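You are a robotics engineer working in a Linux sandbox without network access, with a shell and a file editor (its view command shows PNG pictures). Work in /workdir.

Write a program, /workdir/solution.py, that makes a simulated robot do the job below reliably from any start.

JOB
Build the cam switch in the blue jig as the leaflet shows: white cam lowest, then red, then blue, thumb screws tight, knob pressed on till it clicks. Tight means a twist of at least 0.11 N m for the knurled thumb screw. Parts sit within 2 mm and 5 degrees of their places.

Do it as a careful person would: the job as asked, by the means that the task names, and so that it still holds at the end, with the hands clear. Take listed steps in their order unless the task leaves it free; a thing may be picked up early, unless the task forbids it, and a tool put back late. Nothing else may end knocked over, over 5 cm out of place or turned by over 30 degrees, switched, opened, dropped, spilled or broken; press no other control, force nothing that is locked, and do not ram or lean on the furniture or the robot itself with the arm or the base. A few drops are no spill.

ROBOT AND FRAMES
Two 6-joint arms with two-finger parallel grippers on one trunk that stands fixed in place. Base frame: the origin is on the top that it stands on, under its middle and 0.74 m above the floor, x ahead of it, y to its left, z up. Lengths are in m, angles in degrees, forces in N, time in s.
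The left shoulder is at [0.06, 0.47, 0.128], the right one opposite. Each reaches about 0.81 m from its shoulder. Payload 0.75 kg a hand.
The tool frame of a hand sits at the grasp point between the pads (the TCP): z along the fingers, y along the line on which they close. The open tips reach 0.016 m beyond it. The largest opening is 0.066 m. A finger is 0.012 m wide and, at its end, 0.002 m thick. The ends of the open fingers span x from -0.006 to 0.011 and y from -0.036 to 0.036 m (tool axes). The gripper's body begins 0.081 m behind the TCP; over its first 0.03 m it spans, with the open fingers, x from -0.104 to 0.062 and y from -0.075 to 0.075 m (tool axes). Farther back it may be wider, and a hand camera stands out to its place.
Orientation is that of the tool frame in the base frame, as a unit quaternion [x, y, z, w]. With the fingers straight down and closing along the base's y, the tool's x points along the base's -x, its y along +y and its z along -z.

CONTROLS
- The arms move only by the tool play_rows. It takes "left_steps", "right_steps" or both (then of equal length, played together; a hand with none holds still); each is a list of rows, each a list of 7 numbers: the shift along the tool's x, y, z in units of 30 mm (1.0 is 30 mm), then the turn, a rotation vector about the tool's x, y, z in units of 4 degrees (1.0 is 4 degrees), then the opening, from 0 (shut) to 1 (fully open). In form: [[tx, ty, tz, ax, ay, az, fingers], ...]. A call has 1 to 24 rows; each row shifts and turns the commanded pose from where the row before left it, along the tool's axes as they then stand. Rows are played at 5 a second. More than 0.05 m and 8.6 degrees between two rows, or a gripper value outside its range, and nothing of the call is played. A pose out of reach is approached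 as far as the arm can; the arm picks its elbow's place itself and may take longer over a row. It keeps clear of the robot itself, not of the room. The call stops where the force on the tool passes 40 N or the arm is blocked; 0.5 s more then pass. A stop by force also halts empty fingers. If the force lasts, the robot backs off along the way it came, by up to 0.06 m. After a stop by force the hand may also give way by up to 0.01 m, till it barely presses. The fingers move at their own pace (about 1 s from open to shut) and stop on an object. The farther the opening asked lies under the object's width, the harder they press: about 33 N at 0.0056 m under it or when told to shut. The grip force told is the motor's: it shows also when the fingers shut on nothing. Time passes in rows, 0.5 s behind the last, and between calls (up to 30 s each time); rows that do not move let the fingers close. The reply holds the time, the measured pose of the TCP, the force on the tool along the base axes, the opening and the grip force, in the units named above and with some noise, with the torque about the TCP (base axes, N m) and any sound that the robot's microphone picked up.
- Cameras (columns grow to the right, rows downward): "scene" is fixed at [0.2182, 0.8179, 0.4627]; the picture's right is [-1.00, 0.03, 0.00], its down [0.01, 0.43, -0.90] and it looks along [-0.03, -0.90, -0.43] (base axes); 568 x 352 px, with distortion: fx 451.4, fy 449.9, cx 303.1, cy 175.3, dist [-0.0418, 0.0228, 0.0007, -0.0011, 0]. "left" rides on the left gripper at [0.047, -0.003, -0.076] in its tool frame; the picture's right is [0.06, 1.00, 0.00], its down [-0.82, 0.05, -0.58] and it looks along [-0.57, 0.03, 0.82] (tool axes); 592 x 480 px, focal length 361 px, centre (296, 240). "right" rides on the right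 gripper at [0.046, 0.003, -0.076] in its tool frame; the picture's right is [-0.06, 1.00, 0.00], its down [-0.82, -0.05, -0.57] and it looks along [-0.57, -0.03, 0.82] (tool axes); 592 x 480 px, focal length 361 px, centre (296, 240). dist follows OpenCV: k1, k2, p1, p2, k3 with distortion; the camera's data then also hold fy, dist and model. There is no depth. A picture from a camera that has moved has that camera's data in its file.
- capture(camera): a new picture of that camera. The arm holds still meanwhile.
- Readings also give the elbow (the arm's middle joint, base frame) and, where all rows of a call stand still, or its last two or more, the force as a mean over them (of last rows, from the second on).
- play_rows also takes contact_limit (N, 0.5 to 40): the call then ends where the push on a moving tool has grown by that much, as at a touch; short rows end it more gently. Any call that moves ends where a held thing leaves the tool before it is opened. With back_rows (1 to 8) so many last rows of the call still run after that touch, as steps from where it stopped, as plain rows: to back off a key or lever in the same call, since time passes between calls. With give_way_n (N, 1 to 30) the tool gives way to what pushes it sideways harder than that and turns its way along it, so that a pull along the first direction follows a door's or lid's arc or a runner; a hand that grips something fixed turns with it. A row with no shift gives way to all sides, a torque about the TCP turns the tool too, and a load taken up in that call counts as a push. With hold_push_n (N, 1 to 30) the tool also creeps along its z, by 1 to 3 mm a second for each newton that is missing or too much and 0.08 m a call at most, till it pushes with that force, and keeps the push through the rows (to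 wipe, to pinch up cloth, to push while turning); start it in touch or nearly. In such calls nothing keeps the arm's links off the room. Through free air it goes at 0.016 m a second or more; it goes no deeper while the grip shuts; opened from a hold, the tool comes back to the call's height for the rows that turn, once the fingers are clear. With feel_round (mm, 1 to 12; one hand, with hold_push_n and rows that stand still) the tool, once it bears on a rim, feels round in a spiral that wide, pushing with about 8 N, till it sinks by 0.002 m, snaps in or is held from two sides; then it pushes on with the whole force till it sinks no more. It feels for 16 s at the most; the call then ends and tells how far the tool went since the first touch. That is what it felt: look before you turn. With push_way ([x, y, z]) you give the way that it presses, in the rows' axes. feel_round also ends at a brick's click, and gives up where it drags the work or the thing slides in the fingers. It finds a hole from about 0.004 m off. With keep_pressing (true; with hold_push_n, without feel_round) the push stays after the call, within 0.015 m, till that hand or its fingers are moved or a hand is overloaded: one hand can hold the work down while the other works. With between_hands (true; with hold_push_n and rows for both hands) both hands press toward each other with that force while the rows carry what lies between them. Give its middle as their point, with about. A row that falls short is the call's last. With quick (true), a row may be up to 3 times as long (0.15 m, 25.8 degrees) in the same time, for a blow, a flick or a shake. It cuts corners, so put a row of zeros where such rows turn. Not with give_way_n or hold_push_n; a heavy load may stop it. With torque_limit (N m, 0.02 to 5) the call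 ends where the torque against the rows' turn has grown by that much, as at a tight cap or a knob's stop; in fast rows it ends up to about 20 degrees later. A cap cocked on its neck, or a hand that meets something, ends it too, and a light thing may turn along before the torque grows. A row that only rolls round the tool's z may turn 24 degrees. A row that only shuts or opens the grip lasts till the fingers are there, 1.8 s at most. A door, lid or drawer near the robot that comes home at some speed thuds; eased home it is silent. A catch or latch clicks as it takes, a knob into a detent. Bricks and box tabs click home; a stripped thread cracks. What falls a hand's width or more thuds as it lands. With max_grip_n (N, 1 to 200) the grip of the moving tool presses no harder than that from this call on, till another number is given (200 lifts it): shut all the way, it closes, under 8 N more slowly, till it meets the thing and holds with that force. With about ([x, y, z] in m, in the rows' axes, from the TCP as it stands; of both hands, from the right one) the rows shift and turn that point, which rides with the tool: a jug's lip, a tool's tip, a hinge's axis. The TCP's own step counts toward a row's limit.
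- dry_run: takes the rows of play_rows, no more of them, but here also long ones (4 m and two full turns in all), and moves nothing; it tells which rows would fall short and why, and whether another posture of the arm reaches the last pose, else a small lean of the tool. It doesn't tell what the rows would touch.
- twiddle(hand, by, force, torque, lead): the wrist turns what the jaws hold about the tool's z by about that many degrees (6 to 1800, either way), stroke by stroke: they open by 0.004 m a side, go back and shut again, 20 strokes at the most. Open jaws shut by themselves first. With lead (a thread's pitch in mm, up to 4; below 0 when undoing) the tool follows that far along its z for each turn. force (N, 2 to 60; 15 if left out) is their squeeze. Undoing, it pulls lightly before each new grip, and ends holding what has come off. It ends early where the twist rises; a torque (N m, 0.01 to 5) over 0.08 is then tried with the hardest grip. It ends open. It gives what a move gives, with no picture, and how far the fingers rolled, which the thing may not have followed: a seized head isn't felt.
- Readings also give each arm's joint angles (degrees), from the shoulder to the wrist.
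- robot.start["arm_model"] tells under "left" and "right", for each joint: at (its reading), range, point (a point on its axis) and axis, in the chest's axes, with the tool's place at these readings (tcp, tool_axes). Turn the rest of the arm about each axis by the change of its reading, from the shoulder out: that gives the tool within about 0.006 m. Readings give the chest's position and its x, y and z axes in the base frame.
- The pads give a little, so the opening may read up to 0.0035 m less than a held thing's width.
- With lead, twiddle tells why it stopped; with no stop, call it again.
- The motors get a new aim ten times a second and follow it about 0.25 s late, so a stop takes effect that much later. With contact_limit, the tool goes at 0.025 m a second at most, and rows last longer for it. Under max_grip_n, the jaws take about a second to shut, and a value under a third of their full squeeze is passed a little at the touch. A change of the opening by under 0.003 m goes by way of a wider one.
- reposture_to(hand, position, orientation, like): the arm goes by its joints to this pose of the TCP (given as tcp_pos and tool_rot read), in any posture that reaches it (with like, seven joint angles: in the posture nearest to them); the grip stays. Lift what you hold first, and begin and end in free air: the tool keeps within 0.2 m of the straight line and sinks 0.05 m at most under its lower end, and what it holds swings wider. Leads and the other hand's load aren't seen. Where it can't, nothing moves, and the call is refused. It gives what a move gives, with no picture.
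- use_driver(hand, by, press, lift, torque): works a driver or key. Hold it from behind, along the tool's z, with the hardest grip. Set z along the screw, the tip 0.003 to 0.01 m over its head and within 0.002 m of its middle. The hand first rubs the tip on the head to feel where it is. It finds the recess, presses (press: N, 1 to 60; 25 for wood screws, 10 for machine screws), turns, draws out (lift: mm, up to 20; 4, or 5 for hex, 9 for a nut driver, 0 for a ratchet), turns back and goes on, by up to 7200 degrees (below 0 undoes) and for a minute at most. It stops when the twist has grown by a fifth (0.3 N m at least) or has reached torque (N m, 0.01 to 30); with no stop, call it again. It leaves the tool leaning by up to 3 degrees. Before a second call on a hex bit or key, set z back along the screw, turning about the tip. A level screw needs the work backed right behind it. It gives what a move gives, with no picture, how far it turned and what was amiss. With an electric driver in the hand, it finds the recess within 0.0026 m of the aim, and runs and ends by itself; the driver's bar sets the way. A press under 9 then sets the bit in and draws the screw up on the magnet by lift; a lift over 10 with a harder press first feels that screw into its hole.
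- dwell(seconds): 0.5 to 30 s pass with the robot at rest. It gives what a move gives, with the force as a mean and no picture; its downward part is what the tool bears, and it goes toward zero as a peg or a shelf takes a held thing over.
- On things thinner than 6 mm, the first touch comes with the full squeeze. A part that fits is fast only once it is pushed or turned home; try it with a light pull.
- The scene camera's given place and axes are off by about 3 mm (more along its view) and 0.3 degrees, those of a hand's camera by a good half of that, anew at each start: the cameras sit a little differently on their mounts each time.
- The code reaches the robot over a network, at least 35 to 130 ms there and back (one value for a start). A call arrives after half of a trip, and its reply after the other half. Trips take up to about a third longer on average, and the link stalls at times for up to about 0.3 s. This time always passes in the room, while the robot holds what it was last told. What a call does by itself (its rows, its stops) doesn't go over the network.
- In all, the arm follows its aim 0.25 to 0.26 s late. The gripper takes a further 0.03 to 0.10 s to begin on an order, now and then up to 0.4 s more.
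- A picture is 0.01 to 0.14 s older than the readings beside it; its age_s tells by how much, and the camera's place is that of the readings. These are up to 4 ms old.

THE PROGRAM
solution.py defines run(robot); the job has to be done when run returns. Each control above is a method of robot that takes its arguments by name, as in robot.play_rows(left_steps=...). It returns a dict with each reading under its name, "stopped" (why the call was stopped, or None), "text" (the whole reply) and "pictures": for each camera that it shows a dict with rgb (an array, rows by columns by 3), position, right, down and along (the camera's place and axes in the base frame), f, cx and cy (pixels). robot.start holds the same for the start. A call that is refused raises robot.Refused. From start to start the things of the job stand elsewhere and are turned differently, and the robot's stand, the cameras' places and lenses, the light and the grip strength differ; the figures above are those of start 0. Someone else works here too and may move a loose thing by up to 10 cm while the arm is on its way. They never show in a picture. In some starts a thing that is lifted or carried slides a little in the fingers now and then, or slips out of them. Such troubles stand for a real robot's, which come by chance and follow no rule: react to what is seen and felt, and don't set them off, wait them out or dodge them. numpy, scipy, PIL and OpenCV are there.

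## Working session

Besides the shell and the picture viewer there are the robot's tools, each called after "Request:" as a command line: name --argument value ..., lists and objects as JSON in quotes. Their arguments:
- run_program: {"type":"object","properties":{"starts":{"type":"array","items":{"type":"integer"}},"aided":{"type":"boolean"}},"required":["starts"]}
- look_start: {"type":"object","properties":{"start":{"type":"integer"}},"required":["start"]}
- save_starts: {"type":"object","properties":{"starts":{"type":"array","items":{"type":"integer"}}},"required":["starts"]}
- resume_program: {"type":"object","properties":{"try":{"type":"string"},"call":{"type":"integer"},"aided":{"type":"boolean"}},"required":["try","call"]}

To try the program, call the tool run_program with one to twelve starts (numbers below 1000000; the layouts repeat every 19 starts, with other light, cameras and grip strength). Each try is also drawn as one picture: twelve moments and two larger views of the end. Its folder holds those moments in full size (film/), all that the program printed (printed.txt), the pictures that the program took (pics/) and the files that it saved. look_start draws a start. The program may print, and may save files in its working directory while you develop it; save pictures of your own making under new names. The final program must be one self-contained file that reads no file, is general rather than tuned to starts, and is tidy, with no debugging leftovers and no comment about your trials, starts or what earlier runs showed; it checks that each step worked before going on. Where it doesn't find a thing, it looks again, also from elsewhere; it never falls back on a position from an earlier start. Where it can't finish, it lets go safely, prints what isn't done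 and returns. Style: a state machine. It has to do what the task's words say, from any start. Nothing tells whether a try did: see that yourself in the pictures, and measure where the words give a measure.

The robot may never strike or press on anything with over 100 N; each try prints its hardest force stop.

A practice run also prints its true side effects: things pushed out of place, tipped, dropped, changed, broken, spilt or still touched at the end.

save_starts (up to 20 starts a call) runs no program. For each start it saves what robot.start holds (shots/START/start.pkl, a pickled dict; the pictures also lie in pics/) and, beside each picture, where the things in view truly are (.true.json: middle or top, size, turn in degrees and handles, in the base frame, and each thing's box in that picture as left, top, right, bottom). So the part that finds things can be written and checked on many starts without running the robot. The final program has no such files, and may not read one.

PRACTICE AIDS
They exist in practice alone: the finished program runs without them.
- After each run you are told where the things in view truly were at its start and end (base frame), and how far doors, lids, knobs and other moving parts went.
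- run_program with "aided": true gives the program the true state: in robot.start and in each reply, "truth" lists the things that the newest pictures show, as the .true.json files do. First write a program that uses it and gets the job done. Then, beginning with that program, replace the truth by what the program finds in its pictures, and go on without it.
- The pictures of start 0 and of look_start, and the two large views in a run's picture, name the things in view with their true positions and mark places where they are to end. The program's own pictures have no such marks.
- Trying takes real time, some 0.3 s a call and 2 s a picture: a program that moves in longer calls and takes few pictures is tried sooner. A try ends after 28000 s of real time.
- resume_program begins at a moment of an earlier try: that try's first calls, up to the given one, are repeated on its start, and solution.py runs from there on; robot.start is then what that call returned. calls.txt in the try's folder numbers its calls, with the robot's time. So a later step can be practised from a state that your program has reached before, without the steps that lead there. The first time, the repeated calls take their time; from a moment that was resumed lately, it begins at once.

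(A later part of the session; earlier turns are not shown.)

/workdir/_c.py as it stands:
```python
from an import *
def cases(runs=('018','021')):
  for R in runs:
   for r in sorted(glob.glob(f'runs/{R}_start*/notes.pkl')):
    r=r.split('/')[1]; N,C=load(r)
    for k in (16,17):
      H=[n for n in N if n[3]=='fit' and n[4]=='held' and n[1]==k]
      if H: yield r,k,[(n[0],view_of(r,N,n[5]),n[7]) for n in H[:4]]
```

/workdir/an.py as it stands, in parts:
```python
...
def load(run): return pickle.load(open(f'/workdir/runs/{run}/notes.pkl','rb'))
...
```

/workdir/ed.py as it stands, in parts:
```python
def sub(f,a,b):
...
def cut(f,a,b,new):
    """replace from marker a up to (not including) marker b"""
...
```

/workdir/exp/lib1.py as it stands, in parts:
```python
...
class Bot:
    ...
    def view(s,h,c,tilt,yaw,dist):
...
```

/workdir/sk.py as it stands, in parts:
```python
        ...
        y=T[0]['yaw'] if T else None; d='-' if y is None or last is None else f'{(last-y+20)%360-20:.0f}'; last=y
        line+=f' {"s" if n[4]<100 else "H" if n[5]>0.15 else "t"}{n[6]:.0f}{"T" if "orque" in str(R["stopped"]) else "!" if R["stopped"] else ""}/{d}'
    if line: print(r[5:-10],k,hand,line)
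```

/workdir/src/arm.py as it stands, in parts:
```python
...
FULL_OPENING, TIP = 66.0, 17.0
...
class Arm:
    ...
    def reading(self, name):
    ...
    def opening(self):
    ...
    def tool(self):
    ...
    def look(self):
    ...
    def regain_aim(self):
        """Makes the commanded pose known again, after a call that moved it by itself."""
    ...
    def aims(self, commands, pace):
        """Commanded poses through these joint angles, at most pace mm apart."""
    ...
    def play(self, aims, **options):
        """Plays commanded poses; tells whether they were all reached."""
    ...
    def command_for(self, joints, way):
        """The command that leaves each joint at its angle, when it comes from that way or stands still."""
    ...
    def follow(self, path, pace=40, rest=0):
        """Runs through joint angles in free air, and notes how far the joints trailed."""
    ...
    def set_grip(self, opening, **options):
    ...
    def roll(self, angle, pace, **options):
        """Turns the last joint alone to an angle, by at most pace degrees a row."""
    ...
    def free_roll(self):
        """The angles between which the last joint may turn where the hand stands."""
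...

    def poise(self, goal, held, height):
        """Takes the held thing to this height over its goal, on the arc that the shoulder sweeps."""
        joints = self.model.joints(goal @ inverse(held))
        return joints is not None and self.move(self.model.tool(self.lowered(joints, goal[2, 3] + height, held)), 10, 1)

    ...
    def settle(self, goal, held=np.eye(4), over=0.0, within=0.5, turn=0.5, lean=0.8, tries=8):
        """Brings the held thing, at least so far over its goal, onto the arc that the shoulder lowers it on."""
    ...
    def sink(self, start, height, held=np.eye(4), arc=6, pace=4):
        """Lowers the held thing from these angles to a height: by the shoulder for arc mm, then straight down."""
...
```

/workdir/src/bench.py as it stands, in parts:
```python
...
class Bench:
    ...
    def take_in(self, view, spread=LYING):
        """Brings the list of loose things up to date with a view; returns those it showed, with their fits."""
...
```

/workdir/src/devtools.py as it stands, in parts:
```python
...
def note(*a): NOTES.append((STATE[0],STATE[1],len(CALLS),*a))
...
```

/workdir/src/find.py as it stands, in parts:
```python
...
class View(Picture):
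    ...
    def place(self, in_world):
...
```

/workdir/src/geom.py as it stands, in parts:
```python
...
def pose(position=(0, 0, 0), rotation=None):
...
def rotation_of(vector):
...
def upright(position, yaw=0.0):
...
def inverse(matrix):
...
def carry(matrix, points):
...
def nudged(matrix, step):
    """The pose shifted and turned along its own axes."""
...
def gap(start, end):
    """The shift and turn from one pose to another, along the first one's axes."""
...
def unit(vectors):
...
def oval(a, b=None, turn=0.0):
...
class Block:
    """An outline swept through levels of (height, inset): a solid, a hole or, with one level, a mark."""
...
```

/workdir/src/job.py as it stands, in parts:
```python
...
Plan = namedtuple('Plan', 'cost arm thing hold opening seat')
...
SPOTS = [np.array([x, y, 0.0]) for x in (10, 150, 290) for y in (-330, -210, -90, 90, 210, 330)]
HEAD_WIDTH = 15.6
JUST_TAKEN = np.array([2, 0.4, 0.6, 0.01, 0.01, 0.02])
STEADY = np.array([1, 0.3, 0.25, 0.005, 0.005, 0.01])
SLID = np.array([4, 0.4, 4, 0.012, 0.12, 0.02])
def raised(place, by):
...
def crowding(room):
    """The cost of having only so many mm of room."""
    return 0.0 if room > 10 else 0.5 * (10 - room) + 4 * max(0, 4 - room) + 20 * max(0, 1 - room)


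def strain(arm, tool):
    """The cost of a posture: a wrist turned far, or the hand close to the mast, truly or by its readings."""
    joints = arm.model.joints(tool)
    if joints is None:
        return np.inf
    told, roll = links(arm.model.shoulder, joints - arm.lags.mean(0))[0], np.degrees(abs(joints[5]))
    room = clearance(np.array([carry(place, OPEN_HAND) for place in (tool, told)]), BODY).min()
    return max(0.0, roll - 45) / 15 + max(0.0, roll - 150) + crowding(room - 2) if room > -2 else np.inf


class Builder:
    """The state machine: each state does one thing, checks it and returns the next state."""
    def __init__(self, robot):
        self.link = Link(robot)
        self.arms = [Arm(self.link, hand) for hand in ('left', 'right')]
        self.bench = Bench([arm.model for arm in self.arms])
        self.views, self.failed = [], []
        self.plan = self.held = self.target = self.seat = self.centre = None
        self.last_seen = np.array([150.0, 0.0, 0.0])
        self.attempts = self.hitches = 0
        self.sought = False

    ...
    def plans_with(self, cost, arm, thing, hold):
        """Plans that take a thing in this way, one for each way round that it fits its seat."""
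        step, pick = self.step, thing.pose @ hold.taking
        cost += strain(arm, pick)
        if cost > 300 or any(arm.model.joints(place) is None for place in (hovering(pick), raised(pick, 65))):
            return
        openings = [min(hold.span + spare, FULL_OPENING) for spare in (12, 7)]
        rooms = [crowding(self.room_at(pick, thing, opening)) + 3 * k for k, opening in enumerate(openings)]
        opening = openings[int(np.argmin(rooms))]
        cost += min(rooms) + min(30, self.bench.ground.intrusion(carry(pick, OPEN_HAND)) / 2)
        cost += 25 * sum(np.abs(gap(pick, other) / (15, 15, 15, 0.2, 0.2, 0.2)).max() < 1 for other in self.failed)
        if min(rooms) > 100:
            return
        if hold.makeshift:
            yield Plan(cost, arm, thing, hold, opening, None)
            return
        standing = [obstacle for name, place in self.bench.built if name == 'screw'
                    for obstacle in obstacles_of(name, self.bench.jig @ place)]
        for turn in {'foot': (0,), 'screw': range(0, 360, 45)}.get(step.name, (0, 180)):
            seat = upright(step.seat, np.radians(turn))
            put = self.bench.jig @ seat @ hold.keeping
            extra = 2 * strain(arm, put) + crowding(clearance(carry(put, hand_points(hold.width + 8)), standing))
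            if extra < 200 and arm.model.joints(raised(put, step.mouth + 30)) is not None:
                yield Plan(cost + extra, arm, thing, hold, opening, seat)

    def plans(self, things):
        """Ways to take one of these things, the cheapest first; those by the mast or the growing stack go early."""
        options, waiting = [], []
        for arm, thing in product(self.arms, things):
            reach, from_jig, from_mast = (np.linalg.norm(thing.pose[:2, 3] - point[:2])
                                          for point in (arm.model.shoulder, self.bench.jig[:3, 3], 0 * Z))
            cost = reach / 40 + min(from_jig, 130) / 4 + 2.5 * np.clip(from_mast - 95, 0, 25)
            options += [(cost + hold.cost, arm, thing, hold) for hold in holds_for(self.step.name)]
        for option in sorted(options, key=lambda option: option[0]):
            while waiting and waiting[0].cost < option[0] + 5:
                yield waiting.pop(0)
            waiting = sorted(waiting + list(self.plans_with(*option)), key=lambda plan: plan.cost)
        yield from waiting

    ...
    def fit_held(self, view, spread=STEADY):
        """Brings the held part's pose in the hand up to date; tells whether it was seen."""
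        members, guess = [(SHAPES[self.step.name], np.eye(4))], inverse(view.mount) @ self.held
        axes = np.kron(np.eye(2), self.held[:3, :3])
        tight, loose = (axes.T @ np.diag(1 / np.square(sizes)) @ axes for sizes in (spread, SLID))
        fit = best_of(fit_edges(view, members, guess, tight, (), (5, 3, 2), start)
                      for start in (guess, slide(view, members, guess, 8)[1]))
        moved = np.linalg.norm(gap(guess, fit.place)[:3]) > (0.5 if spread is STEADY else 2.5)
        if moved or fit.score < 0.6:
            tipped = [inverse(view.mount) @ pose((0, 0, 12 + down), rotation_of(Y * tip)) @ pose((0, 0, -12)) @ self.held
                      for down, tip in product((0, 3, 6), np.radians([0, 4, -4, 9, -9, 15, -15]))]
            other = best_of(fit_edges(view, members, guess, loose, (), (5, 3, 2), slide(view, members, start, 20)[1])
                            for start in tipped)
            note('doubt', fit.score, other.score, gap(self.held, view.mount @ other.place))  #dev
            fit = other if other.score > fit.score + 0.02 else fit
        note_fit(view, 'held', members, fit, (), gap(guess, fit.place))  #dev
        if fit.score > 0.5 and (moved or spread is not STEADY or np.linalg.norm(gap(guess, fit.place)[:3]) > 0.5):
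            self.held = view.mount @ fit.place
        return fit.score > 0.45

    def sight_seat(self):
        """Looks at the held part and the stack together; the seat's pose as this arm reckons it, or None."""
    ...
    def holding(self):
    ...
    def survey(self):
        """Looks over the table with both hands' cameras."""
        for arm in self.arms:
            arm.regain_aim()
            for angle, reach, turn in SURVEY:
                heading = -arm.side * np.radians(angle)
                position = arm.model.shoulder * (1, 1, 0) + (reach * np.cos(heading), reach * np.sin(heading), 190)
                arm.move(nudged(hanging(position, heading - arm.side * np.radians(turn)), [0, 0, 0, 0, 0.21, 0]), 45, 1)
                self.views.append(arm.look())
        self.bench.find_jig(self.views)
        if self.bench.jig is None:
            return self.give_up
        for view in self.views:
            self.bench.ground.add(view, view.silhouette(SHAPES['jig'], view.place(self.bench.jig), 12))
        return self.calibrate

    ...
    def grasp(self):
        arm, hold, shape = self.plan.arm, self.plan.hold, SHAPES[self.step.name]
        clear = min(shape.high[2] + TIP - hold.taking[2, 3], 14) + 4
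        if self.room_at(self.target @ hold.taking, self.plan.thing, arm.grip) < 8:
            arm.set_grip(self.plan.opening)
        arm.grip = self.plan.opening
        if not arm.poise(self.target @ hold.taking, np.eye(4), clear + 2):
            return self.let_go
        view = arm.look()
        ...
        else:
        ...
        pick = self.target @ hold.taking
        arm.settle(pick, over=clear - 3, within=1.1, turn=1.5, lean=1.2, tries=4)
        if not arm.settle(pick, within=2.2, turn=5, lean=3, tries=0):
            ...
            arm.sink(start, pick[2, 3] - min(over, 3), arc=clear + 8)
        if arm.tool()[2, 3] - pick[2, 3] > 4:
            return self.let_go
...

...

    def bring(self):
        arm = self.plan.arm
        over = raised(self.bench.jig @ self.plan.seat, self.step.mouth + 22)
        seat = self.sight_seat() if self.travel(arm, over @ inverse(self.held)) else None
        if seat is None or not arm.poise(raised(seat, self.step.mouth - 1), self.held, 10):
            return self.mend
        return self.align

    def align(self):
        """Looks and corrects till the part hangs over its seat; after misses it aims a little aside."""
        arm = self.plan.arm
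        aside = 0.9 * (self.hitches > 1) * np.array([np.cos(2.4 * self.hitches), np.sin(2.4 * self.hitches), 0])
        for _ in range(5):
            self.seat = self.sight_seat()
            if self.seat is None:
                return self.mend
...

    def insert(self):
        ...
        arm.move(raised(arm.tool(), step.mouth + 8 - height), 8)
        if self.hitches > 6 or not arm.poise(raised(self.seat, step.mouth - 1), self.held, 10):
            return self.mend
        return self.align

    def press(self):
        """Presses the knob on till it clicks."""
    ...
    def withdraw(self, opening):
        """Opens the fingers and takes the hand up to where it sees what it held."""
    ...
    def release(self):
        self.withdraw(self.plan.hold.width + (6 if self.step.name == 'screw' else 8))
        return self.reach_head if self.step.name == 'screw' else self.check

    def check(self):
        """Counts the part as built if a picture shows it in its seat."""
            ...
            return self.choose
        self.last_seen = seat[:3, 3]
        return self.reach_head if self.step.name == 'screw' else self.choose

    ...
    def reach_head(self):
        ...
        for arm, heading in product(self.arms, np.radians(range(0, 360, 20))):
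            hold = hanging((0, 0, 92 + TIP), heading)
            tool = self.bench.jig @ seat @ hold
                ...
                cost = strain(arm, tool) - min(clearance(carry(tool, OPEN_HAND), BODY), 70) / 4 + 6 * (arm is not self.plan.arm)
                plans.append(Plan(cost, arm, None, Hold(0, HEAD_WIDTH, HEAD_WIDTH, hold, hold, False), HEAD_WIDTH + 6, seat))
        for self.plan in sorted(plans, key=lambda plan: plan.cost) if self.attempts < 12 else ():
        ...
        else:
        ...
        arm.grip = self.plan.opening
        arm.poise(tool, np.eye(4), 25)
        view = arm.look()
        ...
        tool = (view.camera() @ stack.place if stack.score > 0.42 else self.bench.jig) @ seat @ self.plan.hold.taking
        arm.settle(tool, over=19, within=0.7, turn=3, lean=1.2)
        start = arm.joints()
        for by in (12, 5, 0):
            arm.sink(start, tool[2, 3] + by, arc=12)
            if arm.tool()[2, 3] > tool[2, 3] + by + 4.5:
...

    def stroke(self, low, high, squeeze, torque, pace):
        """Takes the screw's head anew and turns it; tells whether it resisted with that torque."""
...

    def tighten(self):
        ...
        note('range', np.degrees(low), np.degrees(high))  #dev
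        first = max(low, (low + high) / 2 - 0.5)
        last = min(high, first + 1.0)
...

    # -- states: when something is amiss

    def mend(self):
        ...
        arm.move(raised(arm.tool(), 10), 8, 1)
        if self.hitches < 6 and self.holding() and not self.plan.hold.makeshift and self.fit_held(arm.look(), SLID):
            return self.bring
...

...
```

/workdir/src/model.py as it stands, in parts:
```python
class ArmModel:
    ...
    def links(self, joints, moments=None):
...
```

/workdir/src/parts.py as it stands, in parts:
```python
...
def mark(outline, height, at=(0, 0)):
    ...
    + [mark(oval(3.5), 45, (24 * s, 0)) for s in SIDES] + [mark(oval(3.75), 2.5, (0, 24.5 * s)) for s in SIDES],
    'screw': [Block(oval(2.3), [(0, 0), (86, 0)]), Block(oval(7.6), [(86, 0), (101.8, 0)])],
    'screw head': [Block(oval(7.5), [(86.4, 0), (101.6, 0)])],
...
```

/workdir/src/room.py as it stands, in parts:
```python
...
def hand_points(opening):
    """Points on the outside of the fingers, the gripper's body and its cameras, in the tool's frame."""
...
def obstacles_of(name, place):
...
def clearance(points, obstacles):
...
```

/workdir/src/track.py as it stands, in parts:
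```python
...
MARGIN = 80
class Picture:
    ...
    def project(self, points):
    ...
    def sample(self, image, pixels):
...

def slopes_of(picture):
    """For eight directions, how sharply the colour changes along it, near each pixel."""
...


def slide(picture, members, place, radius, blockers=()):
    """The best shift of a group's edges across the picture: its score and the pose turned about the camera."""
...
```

```bash
cd /workdir && export OMP_NUM_THREADS=1 && cat ed.py && python an.py 021_start14 8-8 | cut -c1-420 | sed -n 5,16p; python an.py 021_start14 12-12 | cut -c1-420| sed -n 7,14p; python st.py 021 8 | cut -c1-420
```

```text
def sub(f,a,b):
    f='/workdir/src/'+f+'.py'; s=open(f).read(); assert a in s,(f,a[:70]); assert s.count(a)==1,('many',a[:70]); open(f,'w').write(s.replace(a,b))
def cut(f,a,b,new):
    """replace from marker a up to (not including) marker b"""
    f='/workdir/src/'+f+'.py'; s=open(f).read(); i=s.index(a); j=s.index(b,i+1) if b else len(s); open(f,'w').write(s[:i]+new+s[j:])
[8 lift t532 c298] #300held 0.69/67[ 0.1  0.  -0.2 -0.1 -0.1 -0.4]
[8 bring t534 c300] #303held 0.64/65[ 0.2 -0.   0.  -0.  -0.  -0.1] #303stack 0.67/1060
[8 align t541 c304] #305held 0.66/68[ 0.4 -0.1  0.   0.  -0.  -0.1] #305stack 0.66/952 s0.6@7 s0.6@7
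[8 insert t541 c305] sink66.6>64.3F-2 sink63.0>62.2F5 sink59.4>59.2F5 sink52.1>57.6F15 inserted 3.0 0
[8 align t552 c311] #312held 0.69/66[ 0.5 -0.   0.1  0.  -0.2 -0. ] #312stack 0.63/956 s0.8@7 s0.8@7 s1.7 s0.8 s2.1 s0.7 s0.5 doubt 0.6 0.8 [-6.1  0.3  1.7 -0.   0.3 -0. ] #318held 0.78/53[-6.1  0.3  1.7 -0.2 18.6 -0. ] #318stack 0.63/977 s6.1@14 s6.1@14 s9.9 s0.5 s0.9 s0.5 s0.2 doubt 0.6 0.7 [ 6.5 -0.3 -1.1 -0.  -0.3 -0. ] #324held 0.74/63[  6.5  -0.3  -1.1  -0.  -19.3  -0.3] #324stack 0.73/970 s6.0@17 s6.0@17 s41.1
[8 insert t573 c328] sink66.8>68.2F4 sink63.1>63.6F3 sink59.5>60.0F4 sink52.3>53.0F5 inserted -1.8 0
[8 release t580 c332]
[8 check t587 c337] #338stack 0.61/1980 #338placed 0.69/101[-0.5 -0.4 -2.1  0.9 -1.9 -0.6]
[12 align t788 c454] #455held 0.73/67[ 0.1 -0.1  0.1  0.2 -0.1  0. ] #455stack 0.65/972 s1.1@13 s1.1@13 s0.7 s1.6 s1.0 s1.4 s1.2 s0.7 s0.7 s0.5 #464held 0.70/67[ 0.1 -0.1  0.1  0.1 -0.1  0. ] #464stack 0.65/981 s0.9@10 s0.9@10 s1.5 s0.7 s0.5 #468held 0.69/67[ 0.2 -0.   0.   0.2 -0.1  0. ] #468stack 0.64/985 s0.5@11 s0.5@11
[12 insert t803 c468] sink85.3>84.0F3 sink81.7>80.0F4 sink78.1>77.3F5 sink70.8>76.2F17 inserted 2.8 0
[12 align t815 c474] #475held 0.70/67[ 0.2  0.   0.1  0.1 -0.2  0. ] #475stack 0.64/979 s1.8@4 s1.8@4 s0.1 #477held 0.73/67[ 0.2 -0.1  0.1  0.2 -0.2 -0.1] #477stack 0.64/985 s0.2@4 s0.2@4
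[12 insert t817 c477] sink85.0>83.3F1 sink81.4>80.0F4 sink77.8>76.7F7 sink70.5>71.9F13 inserted -1.2 0
[12 release t825 c481]
[12 check t833 c486] #487stack 0.63/1977 #487placed 0.76/106[-0.5 -0.3 -1.3  0.2 -1.2  1.5]
FOOT near(7) 63..81 -0.5..0.4 -0.2..0.4 -0.2..0.6 -0.1..0.1 | grip(7) 57..58 | held(23) 64..79 0.0..0.1 | stack(23) 76..93 41..473 -0.6..1.3 -0.8..0.9 -1.3..0.3 | ins(7) 0.2..1.1 | placed(7) 63..82 -0.6..0.1 -0.3..0.3 0.3..1.0 -0.1..0.2
DECK near(22) 3.6..83 -3.9..0.7 -0.4..0.4 -0.5..0.4 -1.7..0.1 | grip(21) 57..58 | held(65) 66..79 0.0..0.1 | stack(65) 55..81 243..756 -0.7..0.8 -1.0..0.9 -1.2..0.8 | ins(21) 0.0..0.9 | placed(21) 59..81 -1.1..1.1 -0.5..0.4 -0.0..2.0 -0.7..0.3
BRIDGE near(43) 70..88 -1.0..0.6 -0.7..0.4 -0.3..1.2 -0.9..0.9 | grip(42) 8.7..23 | held(126) 60..89 0.0..1.3 | stack(126) 54..78 517..1873 -1.2..1.7 -1.6..1.7 -0.9..1.5 | ins(42) -1.7..0.5
CAM near(21) 66..85 -0.8..0.7 -1.1..0.2 -0.3..0.8 -1.3..0.2 | grip(21) 5.7..6.2 | held(68) 62..84 0.0..6.6 | stack(68) 60..77 848..1168 -1.1..1.2 -0.9..1.5 -1.0..1.0 | ins(23) -1.8..3.0 | placed(22) 67..87 -0.6..0.6 -0.4..0.7 -2.8..0.6 -1.4..1.9
HOUSING near(7) 58..79 -0.1..0.3 -0.1..0.3 -0.3..0.3 -0.1..0.2 | grip(7) 57..58 | held(20) 60..73 0.0..0.1 | stack(20) 50..69 557..716 -0.5..0.4 -0.7..0.3 -0.7..1.1 | ins(7) 0.1..0.8 | placed(7) 66..79 -1.3..0.7 -0.2..0.3 0.1..1.3 -0.3..0.2
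WHEEL near(7) 76..83 -0.4..0.3 -0.5..-0.2 -0.1..0.6 -0.2..0.4 | grip(7) 5.7..6.1 | held(25) 63..80 0.1..0.3 | stack(25) 64..75 879..1110 -1.1..0.7 -0.8..0.5 0.0..0.9 | ins(7) 0.1..1.2 | placed(7) 66..84 -1.1..1.0 -0.5..0.3 -0.3..2.4 -0.6..0.5
PLATE near(7) 76..82 -0.4..0.2 -0.3..0.4 -0.3..0.2 -0.1..-0.0 | grip(7) 57..58 | held(22) 77..84 0.0..0.1 | stack(22) 52..70 601..735 -1.1..0.4 -0.5..0.3 -1.1..0.6 | ins(7) 0.5..1.2 | placed(7) 78..84 -1.0..0.6 -0.3..0.5 0.1..1.7 -0.3..0.1
SCREW near(14) 46..72 -0.7..0.4 -0.8..0.1 -0.5..0.4 -0.0..0.0 | grip(14) 14..15 | held(63) 72..94 0.1..23 | stack(63) 56..83 414..1878 -3.5..1.5 -1.7..0.9 -0.7..2.2 | ins(16) -7.8..75 | placed(13) 64..84 -0.7..0.1 -0.8..-0.1 -1.3..1.7 -1.9..2.3
RING near(6) 81..86 -0.8..0.4 -0.5..-0.0 0.1..0.6 -0.1..0.1 | grip(6) 38..40 | held(17) 79..84 0.1..0.2 | stack(17) 55..69 821..1068 -1.6..0.5 -0.9..0.5 -1.4..0.4 | ins(6) -0.1..1.2 | placed(6) 87..94 -0.4..-0.2 -0.4..0.3 -1.2..-0.1 -0.3..0.4
KNOB near(6) 71..79 -0.6..0.2 -0.3..0.3 -0.2..0.3 -0.1..0.2 | grip(6) 11..11 | held(14) 75..82 0.0..0.1 | stack(14) 59..68 1418..1667 -0.1..0.8 -0.6..0.1 -1.2..-0.4 | ins(6) -5.0..-2.8 | placed(6) 72..80 -0.7..0.1 -0.9..0.6 -0.0..0.3 -0.5..0.2
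doubts 21 0/11br 0.78 0.80 [-0.3 -2.7  1.7]; 0/16al 0.81 0.88 [ 2.3 -0.  -1.3]; 0/16al 0.69 0.87 [ 5.4  0.7 -3.2]; 0/16al 0.60 0.85 [ 23.1   1.6 -15. ]; 0/17al 0.88 0.88 [ 0.6 -0.5 -0.5]; 10/13br 0.60 0.60 [-0.  -0.   0.1]; 10/16al 0.88 0.89 [ 2.  -0.1 -1.1]; 12/16li 0.54 0.74 [ 5.1  1.3 -3.3]
```

```bash
cd /workdir && export OMP_NUM_THREADS=1 && cat > _e.py <<'E'
from ed import *
# memory
cut('track','def slopes_of','def slide','''@lru_cache(maxsize=1)
def slopes_of(picture):
    """For eight directions, how sharply the colour changes along it, near each pixel."""
    dx = cv2.Sobel(picture.tone, cv2.CV_32F, 1, 0, scale=1 / 8)
    dy = cv2.Sobel(picture.tone, cv2.CV_32F, 0, 1, scale=1 / 8)
    xx, xy, yy = (dx * dx).mean(2), (dx * dy).mean(2), (dy * dy).mean(2)
    size, direction = np.sqrt(xx + yy), 0.5 * np.arctan2(2 * xy, xx - yy)
    size = np.clip((size * 8 / np.sqrt(picture.tone.mean(2) + 8) - 1) / 5, 0, 1) * picture.free
    layers = [np.square(np.square(np.square(np.cos(direction - k * np.pi / 8)))) * size for k in range(8)]
    layers = [cv2.GaussianBlur(cv2.dilate(layer.astype(np.float32), np.ones((3, 3))), (0, 0), 0.8) for layer in layers]
    return np.pad(layers, ((0, 0), (MARGIN, MARGIN), (MARGIN, MARGIN)))


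''')
sub('job','''        for view in self.views:
            self.bench.take_in(view)
''','''        while self.views:
            self.bench.take_in(self.views.pop(0))
''')
# screw tip
sub('parts',"""    'screw': [Block(oval(2.3), [(0, 0), (86, 0)]), Block(oval(7.6), [(86, 0), (101.8, 0)])],""",
"""    'screw': [Block(oval(2.3), [(0, 0), (86, 0)]), mark(oval(2.35), 14), Block(oval(7.6), [(86, 0), (101.8, 0)])],""")
open('src/find.py','a').write('''

def tipped_screw(view, place, before, trust):
    """Tips a held screw toward or from the camera till its light threaded end lies on the picture's."""
    front = unit(inverse(place)[:3, 3] * (1, 1, 0))
    side = np.cross(Z, front)
    across = np.array([(0, -4.2), (2, -1.1), (2.3, 0), (2, 1.1), (0, 4.2)]) @ (front, side)
    points = np.r_[np.linspace(34, 16, 7), np.linspace(12, 2, 5), -2.5, -4.5][:, None, None] * Z + across
    places = np.array([place @ pose(94 * Z, rotation_of(side * tip)) @ pose(-94 * Z) for tip in np.radians(np.arange(-7, 7.1, 0.125))])
    level = np.log(view.sample(view.tone, np.array([view.project(carry(tried, points)) for tried in places])) + 10)
    tone = np.concatenate([level.mean(-1, keepdims=True), 3 * (level - level.mean(-1, keepdims=True))], -1)
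    shank, thread = tone[:, :7, 1:4].mean(2), tone[:, 7:12, 1:4].mean(2)
    usual = thread.mean(1, keepdims=True)

    def contrast(first, second, pool=np.mean):
        return np.log(pool(np.linalg.norm(first - second, axis=-1), 1) + 0.08)

    scores = (contrast(thread[:, :2].mean(1, keepdims=True), shank[:, -1:])
              + contrast(thread[:, -2:].mean(1, keepdims=True), tone[:, 12:, 1:4].mean(1))
              + contrast(usual, tone[:, 9:12, ::4].reshape(len(places), -1, 4)) / 2
              - contrast(shank[:, 1:], shank[:, :-1], np.max) - contrast(thread, usual)
              - 4 * np.maximum(0, shank[:, -1, 0] - usual[:, 0, 0] - 0.1)
              - 3 * np.maximum(0, np.linalg.norm(usual[:, 0, 1:], axis=1) - 0.35))
    shifts = (places - before)[:, :3, 3] @ place[:3, :3] @ front
    return places[np.argmax(scores + trust * np.exp(-np.square(shifts / 0.8)))]
''')
sub('job',"""            fit = other if other.score > fit.score + 0.02 else fit
""","""            fit = other if other.score > fit.score + 0.02 + 0.5 * np.linalg.norm(gap(fit.place, other.place)[3:]) else fit
        if self.step.name == 'screw':
            fit.place = tipped_screw(view, fit.place, guess, 1.3 if spread is STEADY else 0.3 * (spread is SLID))
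""")
sub('job',"""(moved or spread is not STEADY or np.linalg.norm(gap(guess, fit.place)[:3]) > 0.5):""","""(spread is not STEADY or np.linalg.norm(gap(guess, fit.place)[:3]) > 0.5):""")
sub('job',"""        if self.hitches > 6 or not arm.poise(raised(self.seat, step.mouth - 1), self.held, 10):
            return self.mend
""","""        if self.hitches > 6 or not arm.poise(raised(self.seat, step.mouth - 1), self.held, 10):
            return self.mend
        if step.name == 'screw':
            self.fit_held(arm.look(), SLID)
""")
sub('job',"20 * max(0, 1 - room)","15 * max(0, 2 - room)")
# straight elbow
sub('job','''    """The cost of a posture: a wrist turned far, or the hand close to the mast, truly or by its readings."""''',
'''    """The cost of a posture: an arm stretched, a wrist turned far, or the hand close to the mast."""''')
sub('job',"""    return max(0.0, roll - 45) / 15 + max(0.0, roll - 150) + crowding(room - 2) if room > -2 else np.inf""",
"""    stretch = max(0.0, 60 - np.degrees(joints[2])) / 3
    return stretch + max(0.0, roll - 45) / 15 + max(0.0, roll - 150) + crowding(room - 2) if room > -2 else np.inf""")
cut('job',"        standing = [obstacle for name, place in self.bench.built if name == 'screw'","    def plans(self, things)",
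'''        for extra, seat in self.seats(arm, hold.keeping, hold.width):
            yield Plan(cost + extra, arm, thing, hold, opening, seat)

    def seats(self, arm, keeping, width):
        """The ways round that the part fits its seat and the arm gets it there, each with its cost."""
        step = self.step
        standing = [obstacle for name, place in self.bench.built if name == 'screw'
                    for obstacle in obstacles_of(name, self.bench.jig @ place)]
        for turn in {'foot': (0,), 'screw': range(0, 360, 30)}.get(step.name, (0, 180)):
            seat = upright(step.seat, np.radians(turn))
            put = self.bench.jig @ seat @ keeping
            cost = strain(arm, put) + strain(arm, raised(put, step.mouth + 26))
            cost += crowding(clearance(carry(put, hand_points(width + 8)), standing))
            if cost < 200:
                yield cost, seat

''')
cut('job',"    def bring(self):","    def align(self)",'''    def bring(self):
        """Carries the part to its seat, the way round that suits how it now lies in the hand."""
        arm, keeping, seat = self.plan.arm, inverse(self.held), None
        for _, way_round in sorted(self.seats(arm, keeping, self.plan.hold.width), key=lambda entry: entry[0]):
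            put = self.bench.jig @ way_round @ keeping
            path = self.way(arm, raised(put, self.step.mouth + 22), [put])
            if path is not None:
                self.plan = self.plan._replace(seat=way_round)
                seat = self.sight_seat() if arm.follow(path, 40, 1) else None
                break
        if seat is None or not arm.poise(raised(seat, self.step.mouth - 1), self.held, 10):
            return self.mend
        return self.align

''')
# grasp descent
sub('arm',"    def poise(self, goal",'''    def slant(self, tool):
        """How far the tool moves across its fingers for each mm that the shoulder lowers it."""
        joints = self.model.joints(tool)
        if joints is None:
            return 0.0
        _, points, axes = self.model.links(joints)
        way = np.cross(axes[1], tool[:3, 3] - points[1])
        return abs(way @ tool[:3, 1] / way[2])

    def poise(self, goal''')
sub('job',"""        if not arm.poise(self.target @ hold.taking, np.eye(4), clear + 2):""",
"""        leeway = max(1.2, 0.17 * (self.plan.opening - hold.span))
        straight = max(0.0, clear - 4 - leeway / (arm.slant(self.target @ hold.taking) + 1e-6))
        if not arm.poise(raised(self.target @ hold.taking, straight), np.eye(4), clear + 2 - straight):""")
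cut('job',"        arm.settle(pick, over=clear - 3,","        if arm.tool()[2, 3] - pick[2, 3] > 4:",
'''        arm.settle(raised(pick, straight), over=clear - 3 - straight, within=1.1, turn=1.5, lean=1.2, tries=4)
        if not arm.settle(raised(pick, straight), within=2.2, turn=5, lean=3, tries=0):
            return self.let_go
        start, arc = arm.joints(), arm.tool()[2, 3] - pick[2, 3] - (straight or -3)
        arm.sink(start, pick[2, 3], arc=arc, pace=6)
        over = arm.tool()[2, 3] - pick[2, 3]
        if 1.2 < over < 6 and arm.sure_of_aim:
            arm.sink(start, pick[2, 3] - min(over, 3), arc=arc)
''')
# tightening
sub('job',"HEAD_WIDTH = 15.6\n","HEAD_WIDTH, HEAD_OPENING = 15.6, 20.2\nRUN_DOWN, HOME = np.radians(2600), np.radians([3200, 3800, 4400, 5000])\n")
sub('job',"(0, 0, 92 + TIP)","(0, 0, 96 + TIP)")
sub('job',"hold, hold, False), HEAD_WIDTH + 6, seat))","hold, hold, False), HEAD_OPENING + 1.5, seat))")
sub('job',"""        arm.settle(tool, over=19, within=0.7, turn=3, lean=1.2)
        start = arm.joints()
        for by in (12, 5, 0):
            arm.sink(start, tool[2, 3] + by, arc=12)""","""        arm.settle(tool, over=15, within=0.7, turn=3, lean=1.2)
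        start = arm.joints()
        for by in (10, 5, 1.5):
            arm.sink(start, tool[2, 3] + by, arc=25)""")
sub('job',"arm.poise(tool, np.eye(4), 25)","arm.poise(tool, np.eye(4), 22)")
cut('job',"    def stroke(self","    # -- states: when something",'''    def take_head(self, angle, squeeze):
        """Opens the fingers, rolls them back to an angle and shuts them on the head; tells whether they hold it."""
        arm = self.plan.arm
        arm.set_grip(HEAD_OPENING)
        off = (arm.tool() - self.target)[:3, 3]
        if not arm.sure_of_aim:
            arm.regain_aim()
        elif np.linalg.norm(off[:2]) > 1.8 or abs(off[2]) > 2.5:
            self.centre += np.clip(0.4 * (arm.model.joints(self.target) - arm.joints())[:5], -0.003, 0.003)
        arm.play(arm.aims([np.r_[self.centre, arm.joints()[5]]], 5))
        return arm.roll(angle, 23, torque_limit=0.3) and arm.set_grip(0, max_grip_n=squeeze) and self.holding()

    def turn_head(self, angle, pace, torque):
        """Turns the held head; tells whether it resisted with that torque."""
        arm = self.plan.arm
        before = arm.joints()[5]
        arm.roll(angle, pace, torque_limit=torque)
        self.turned += max(arm.joints()[5] - before, 0.3)
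        note('stroke', arm.reading('gripper_force'), torque, np.degrees(arm.joints()[5] - before), (arm.tool() - self.target)[:3, 3], arm.opening(), arm.reading('wrist_torque')[2], (self.link.reading['stopped'] or '')[30:55])  #dev
        return 'torque' in (self.link.reading['stopped'] or '')

    def tighten(self):
        """Runs the screw down with a light grip, turns it home with the hardest, and feels whether it resists."""
        arm = self.plan.arm
        low, high = arm.free_roll()
        self.centre = arm.command_for(arm.model.joints(self.target), np.zeros(6))[:5]
        note('range', np.degrees(low), np.degrees(high))  #dev
        first, resisted = max(low, (low + high) / 2 - 0.5), 0
        for home in HOME:
            while self.turned < home:
                gently = self.turned < RUN_DOWN
                if not self.take_head(low, 18 if gently else 200):
                    self.withdraw(HEAD_OPENING)
                    return self.reach_head
                self.turn_head(high, 18 if gently else 10, 0.3)
            resisted = sum(self.take_head(first, 200) and self.turn_head(min(high, first + 0.9), 2.5, 0.11) for _ in range(3))
            if resisted > 1:
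                break
        else:
            print('A thumb screw was turned far enough to be tight, but was not felt to resist.')
        self.withdraw(HEAD_OPENING)
        return self.check

''')
sub('job',"""        return self.reach_head if self.step.name == 'screw' else self.check

""","""        self.turned = 0.0
        return self.reach_head if self.step.name == 'screw' else self.check

""")
sub('job',"""        self.last_seen = seat[:3, 3]
        return self.reach_head if""","""        self.last_seen, self.turned = seat[:3, 3], 0.0
        return self.reach_head if""")
sub('job',"        self.attempts = self.hitches = 0\n","        self.attempts = self.hitches = self.turned = 0\n")
sub('job',"first, resisted = max(low, (low + high) / 2 - 0.5), 0","first = max(low, (low + high) / 2 - 0.5)")
E
python _e.py && python build.py 99 && cat _b.py | head -40 && sed -i 's/"s" if n\[4\]<100 else "H" if n\[5\]>0.15 else "t"/"t" if n[5]<0.15 else "s" if n[4]<21 else "H"/; s/{n\[6\]:.0f}{"T"/{n[6]:.0f}:{100*n[9]:.0f}{"T"/' sk.py
```

```text
2050 lines
from an import *
import re
def scene(st):
    T={}
    for f in glob.glob(f'shots/{st}/**/*.true.json',recursive=True):
        j=json.load(open(f)); L=j if isinstance(j,list) else [v for v in j.values() if isinstance(v,list)][0]
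        for t in L: T[(t['name'],tuple(t['centre']))]=t
    return list(T.values())
if __name__=='__main__':
  for st in (9,4,17,14):
    print(st,[(t['name'][-9:],[round(1000*x) for x in t['centre'][:2]],t['yaw']) for t in scene(st) if np.hypot(*t['centre'][:2])<0.2])
```

```bash
cd /workdir && export OMP_NUM_THREADS=1 && cat > _e.py <<'E'
from ed import *
sub('job',"self.turned += max(arm.joints()[5] - before, 0.3)","self.turned += max(arm.joints()[5] - before, 1.0)")
sub('job',"        if self.hitches < 6 and self.holding()","        if self.hitches < (14 if self.step.name == 'screw' else 6) and self.holding()")
E
python _e.py; cat > _a.py <<'E'
from _c import *
import types
for r,k,H in cases(('021',)):
    b=Builder.__new__(Builder); b.bench=types.SimpleNamespace(built=[0]*k); out=[]
    N,C=load(r); n0=[n for n in N if n[3]=='fit' and n[4]=='held' and n[1]==k][0]
    b.held=H[0][1].mount@n0[7]@inverse(nudged(I,n0[11]))
    for j,(st,v,P) in enumerate(H):
        ok=b.fit_held(v,JUST_TAKEN if j==0 else STEADY); out.append(f'{ok}{b.held[:3,3]}')
    print(r[4:],k,*out)
E
python _a.py; python build.py 99
```

```text
start0 16 True[  6.8  -1.1 107.2] True[  6.8  -1.1 107.2] True[  6.8  -1.1 107.2] True[ 12.5  -0.9 105.1]
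start0 17 True[ 19.3  -1.5 106.4] True[ 19.3  -1.5 106.4] True[ 19.3  -1.5 106.4] True[ 19.3  -1.5 106.4]
start10 16 True[  3.5   1.6 107.7] True[  3.5   1.6 107.7] True[  3.5   1.6 107.7] True[  3.5   1.6 107.7]
start10 17 True[ 15.5   0.8 107.1] True[ 15.5   0.8 107.1] True[ 15.5   0.8 107.1] True[ 15.5   0.8 107.1]
start12 16 True[ -1.2  -2.  106.1] True[ -1.2  -2.  106.1] True[ -1.2  -2.  106.1] True[ -1.2  -2.  106.1]
start12 17 True[  6.6  -2.  105.7] True[  6.6  -2.  105.7] True[  6.6  -2.  105.7] True[  6.6  -2.  105.7]
start14 16 True[  2.8  -0.8 105.8] True[  2.8  -0.8 105.8] True[  2.8  -0.8 105.8] True[  2.8  -0.8 105.8]
start14 17 True[ 12.   -2.6 105.2] True[ 12.   -2.6 105.2] True[ 12.   -2.6 105.2] True[ 13.1  -1.3 108.3]
start18 16 True[  4.    2.  106.7] True[  4.    2.  106.7] True[  4.    2.  106.7]
start18 17 True[ -0.2  -0.6 108.5] True[ -0.2  -0.6 108.5] True[ -0.2  -0.6 108.5] True[ -0.2  -0.6 108.5]
start3 16 True[  4.    0.9 106.4] True[  4.    0.9 106.4] True[  4.    0.9 106.4] True[  4.    0.9 106.4]
start3 17 True[ 13.9   0.  106.1] True[ 13.9   0.  106.1] True[ 13.9   0.  106.1] True[ 13.9   0.  106.1]
start9 16 True[  7.5  -1.4 106.9] True[  7.5  -1.4 106.9] True[  7.5  -1.4 106.9] True[  7.5  -1.4 106.9]
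start9 17 True[  4.7  -1.  106.6] True[  4.7  -1.  106.6] True[  4.7  -1.  106.6] True[  4.7  -1.  106.6]
2050 lines
```

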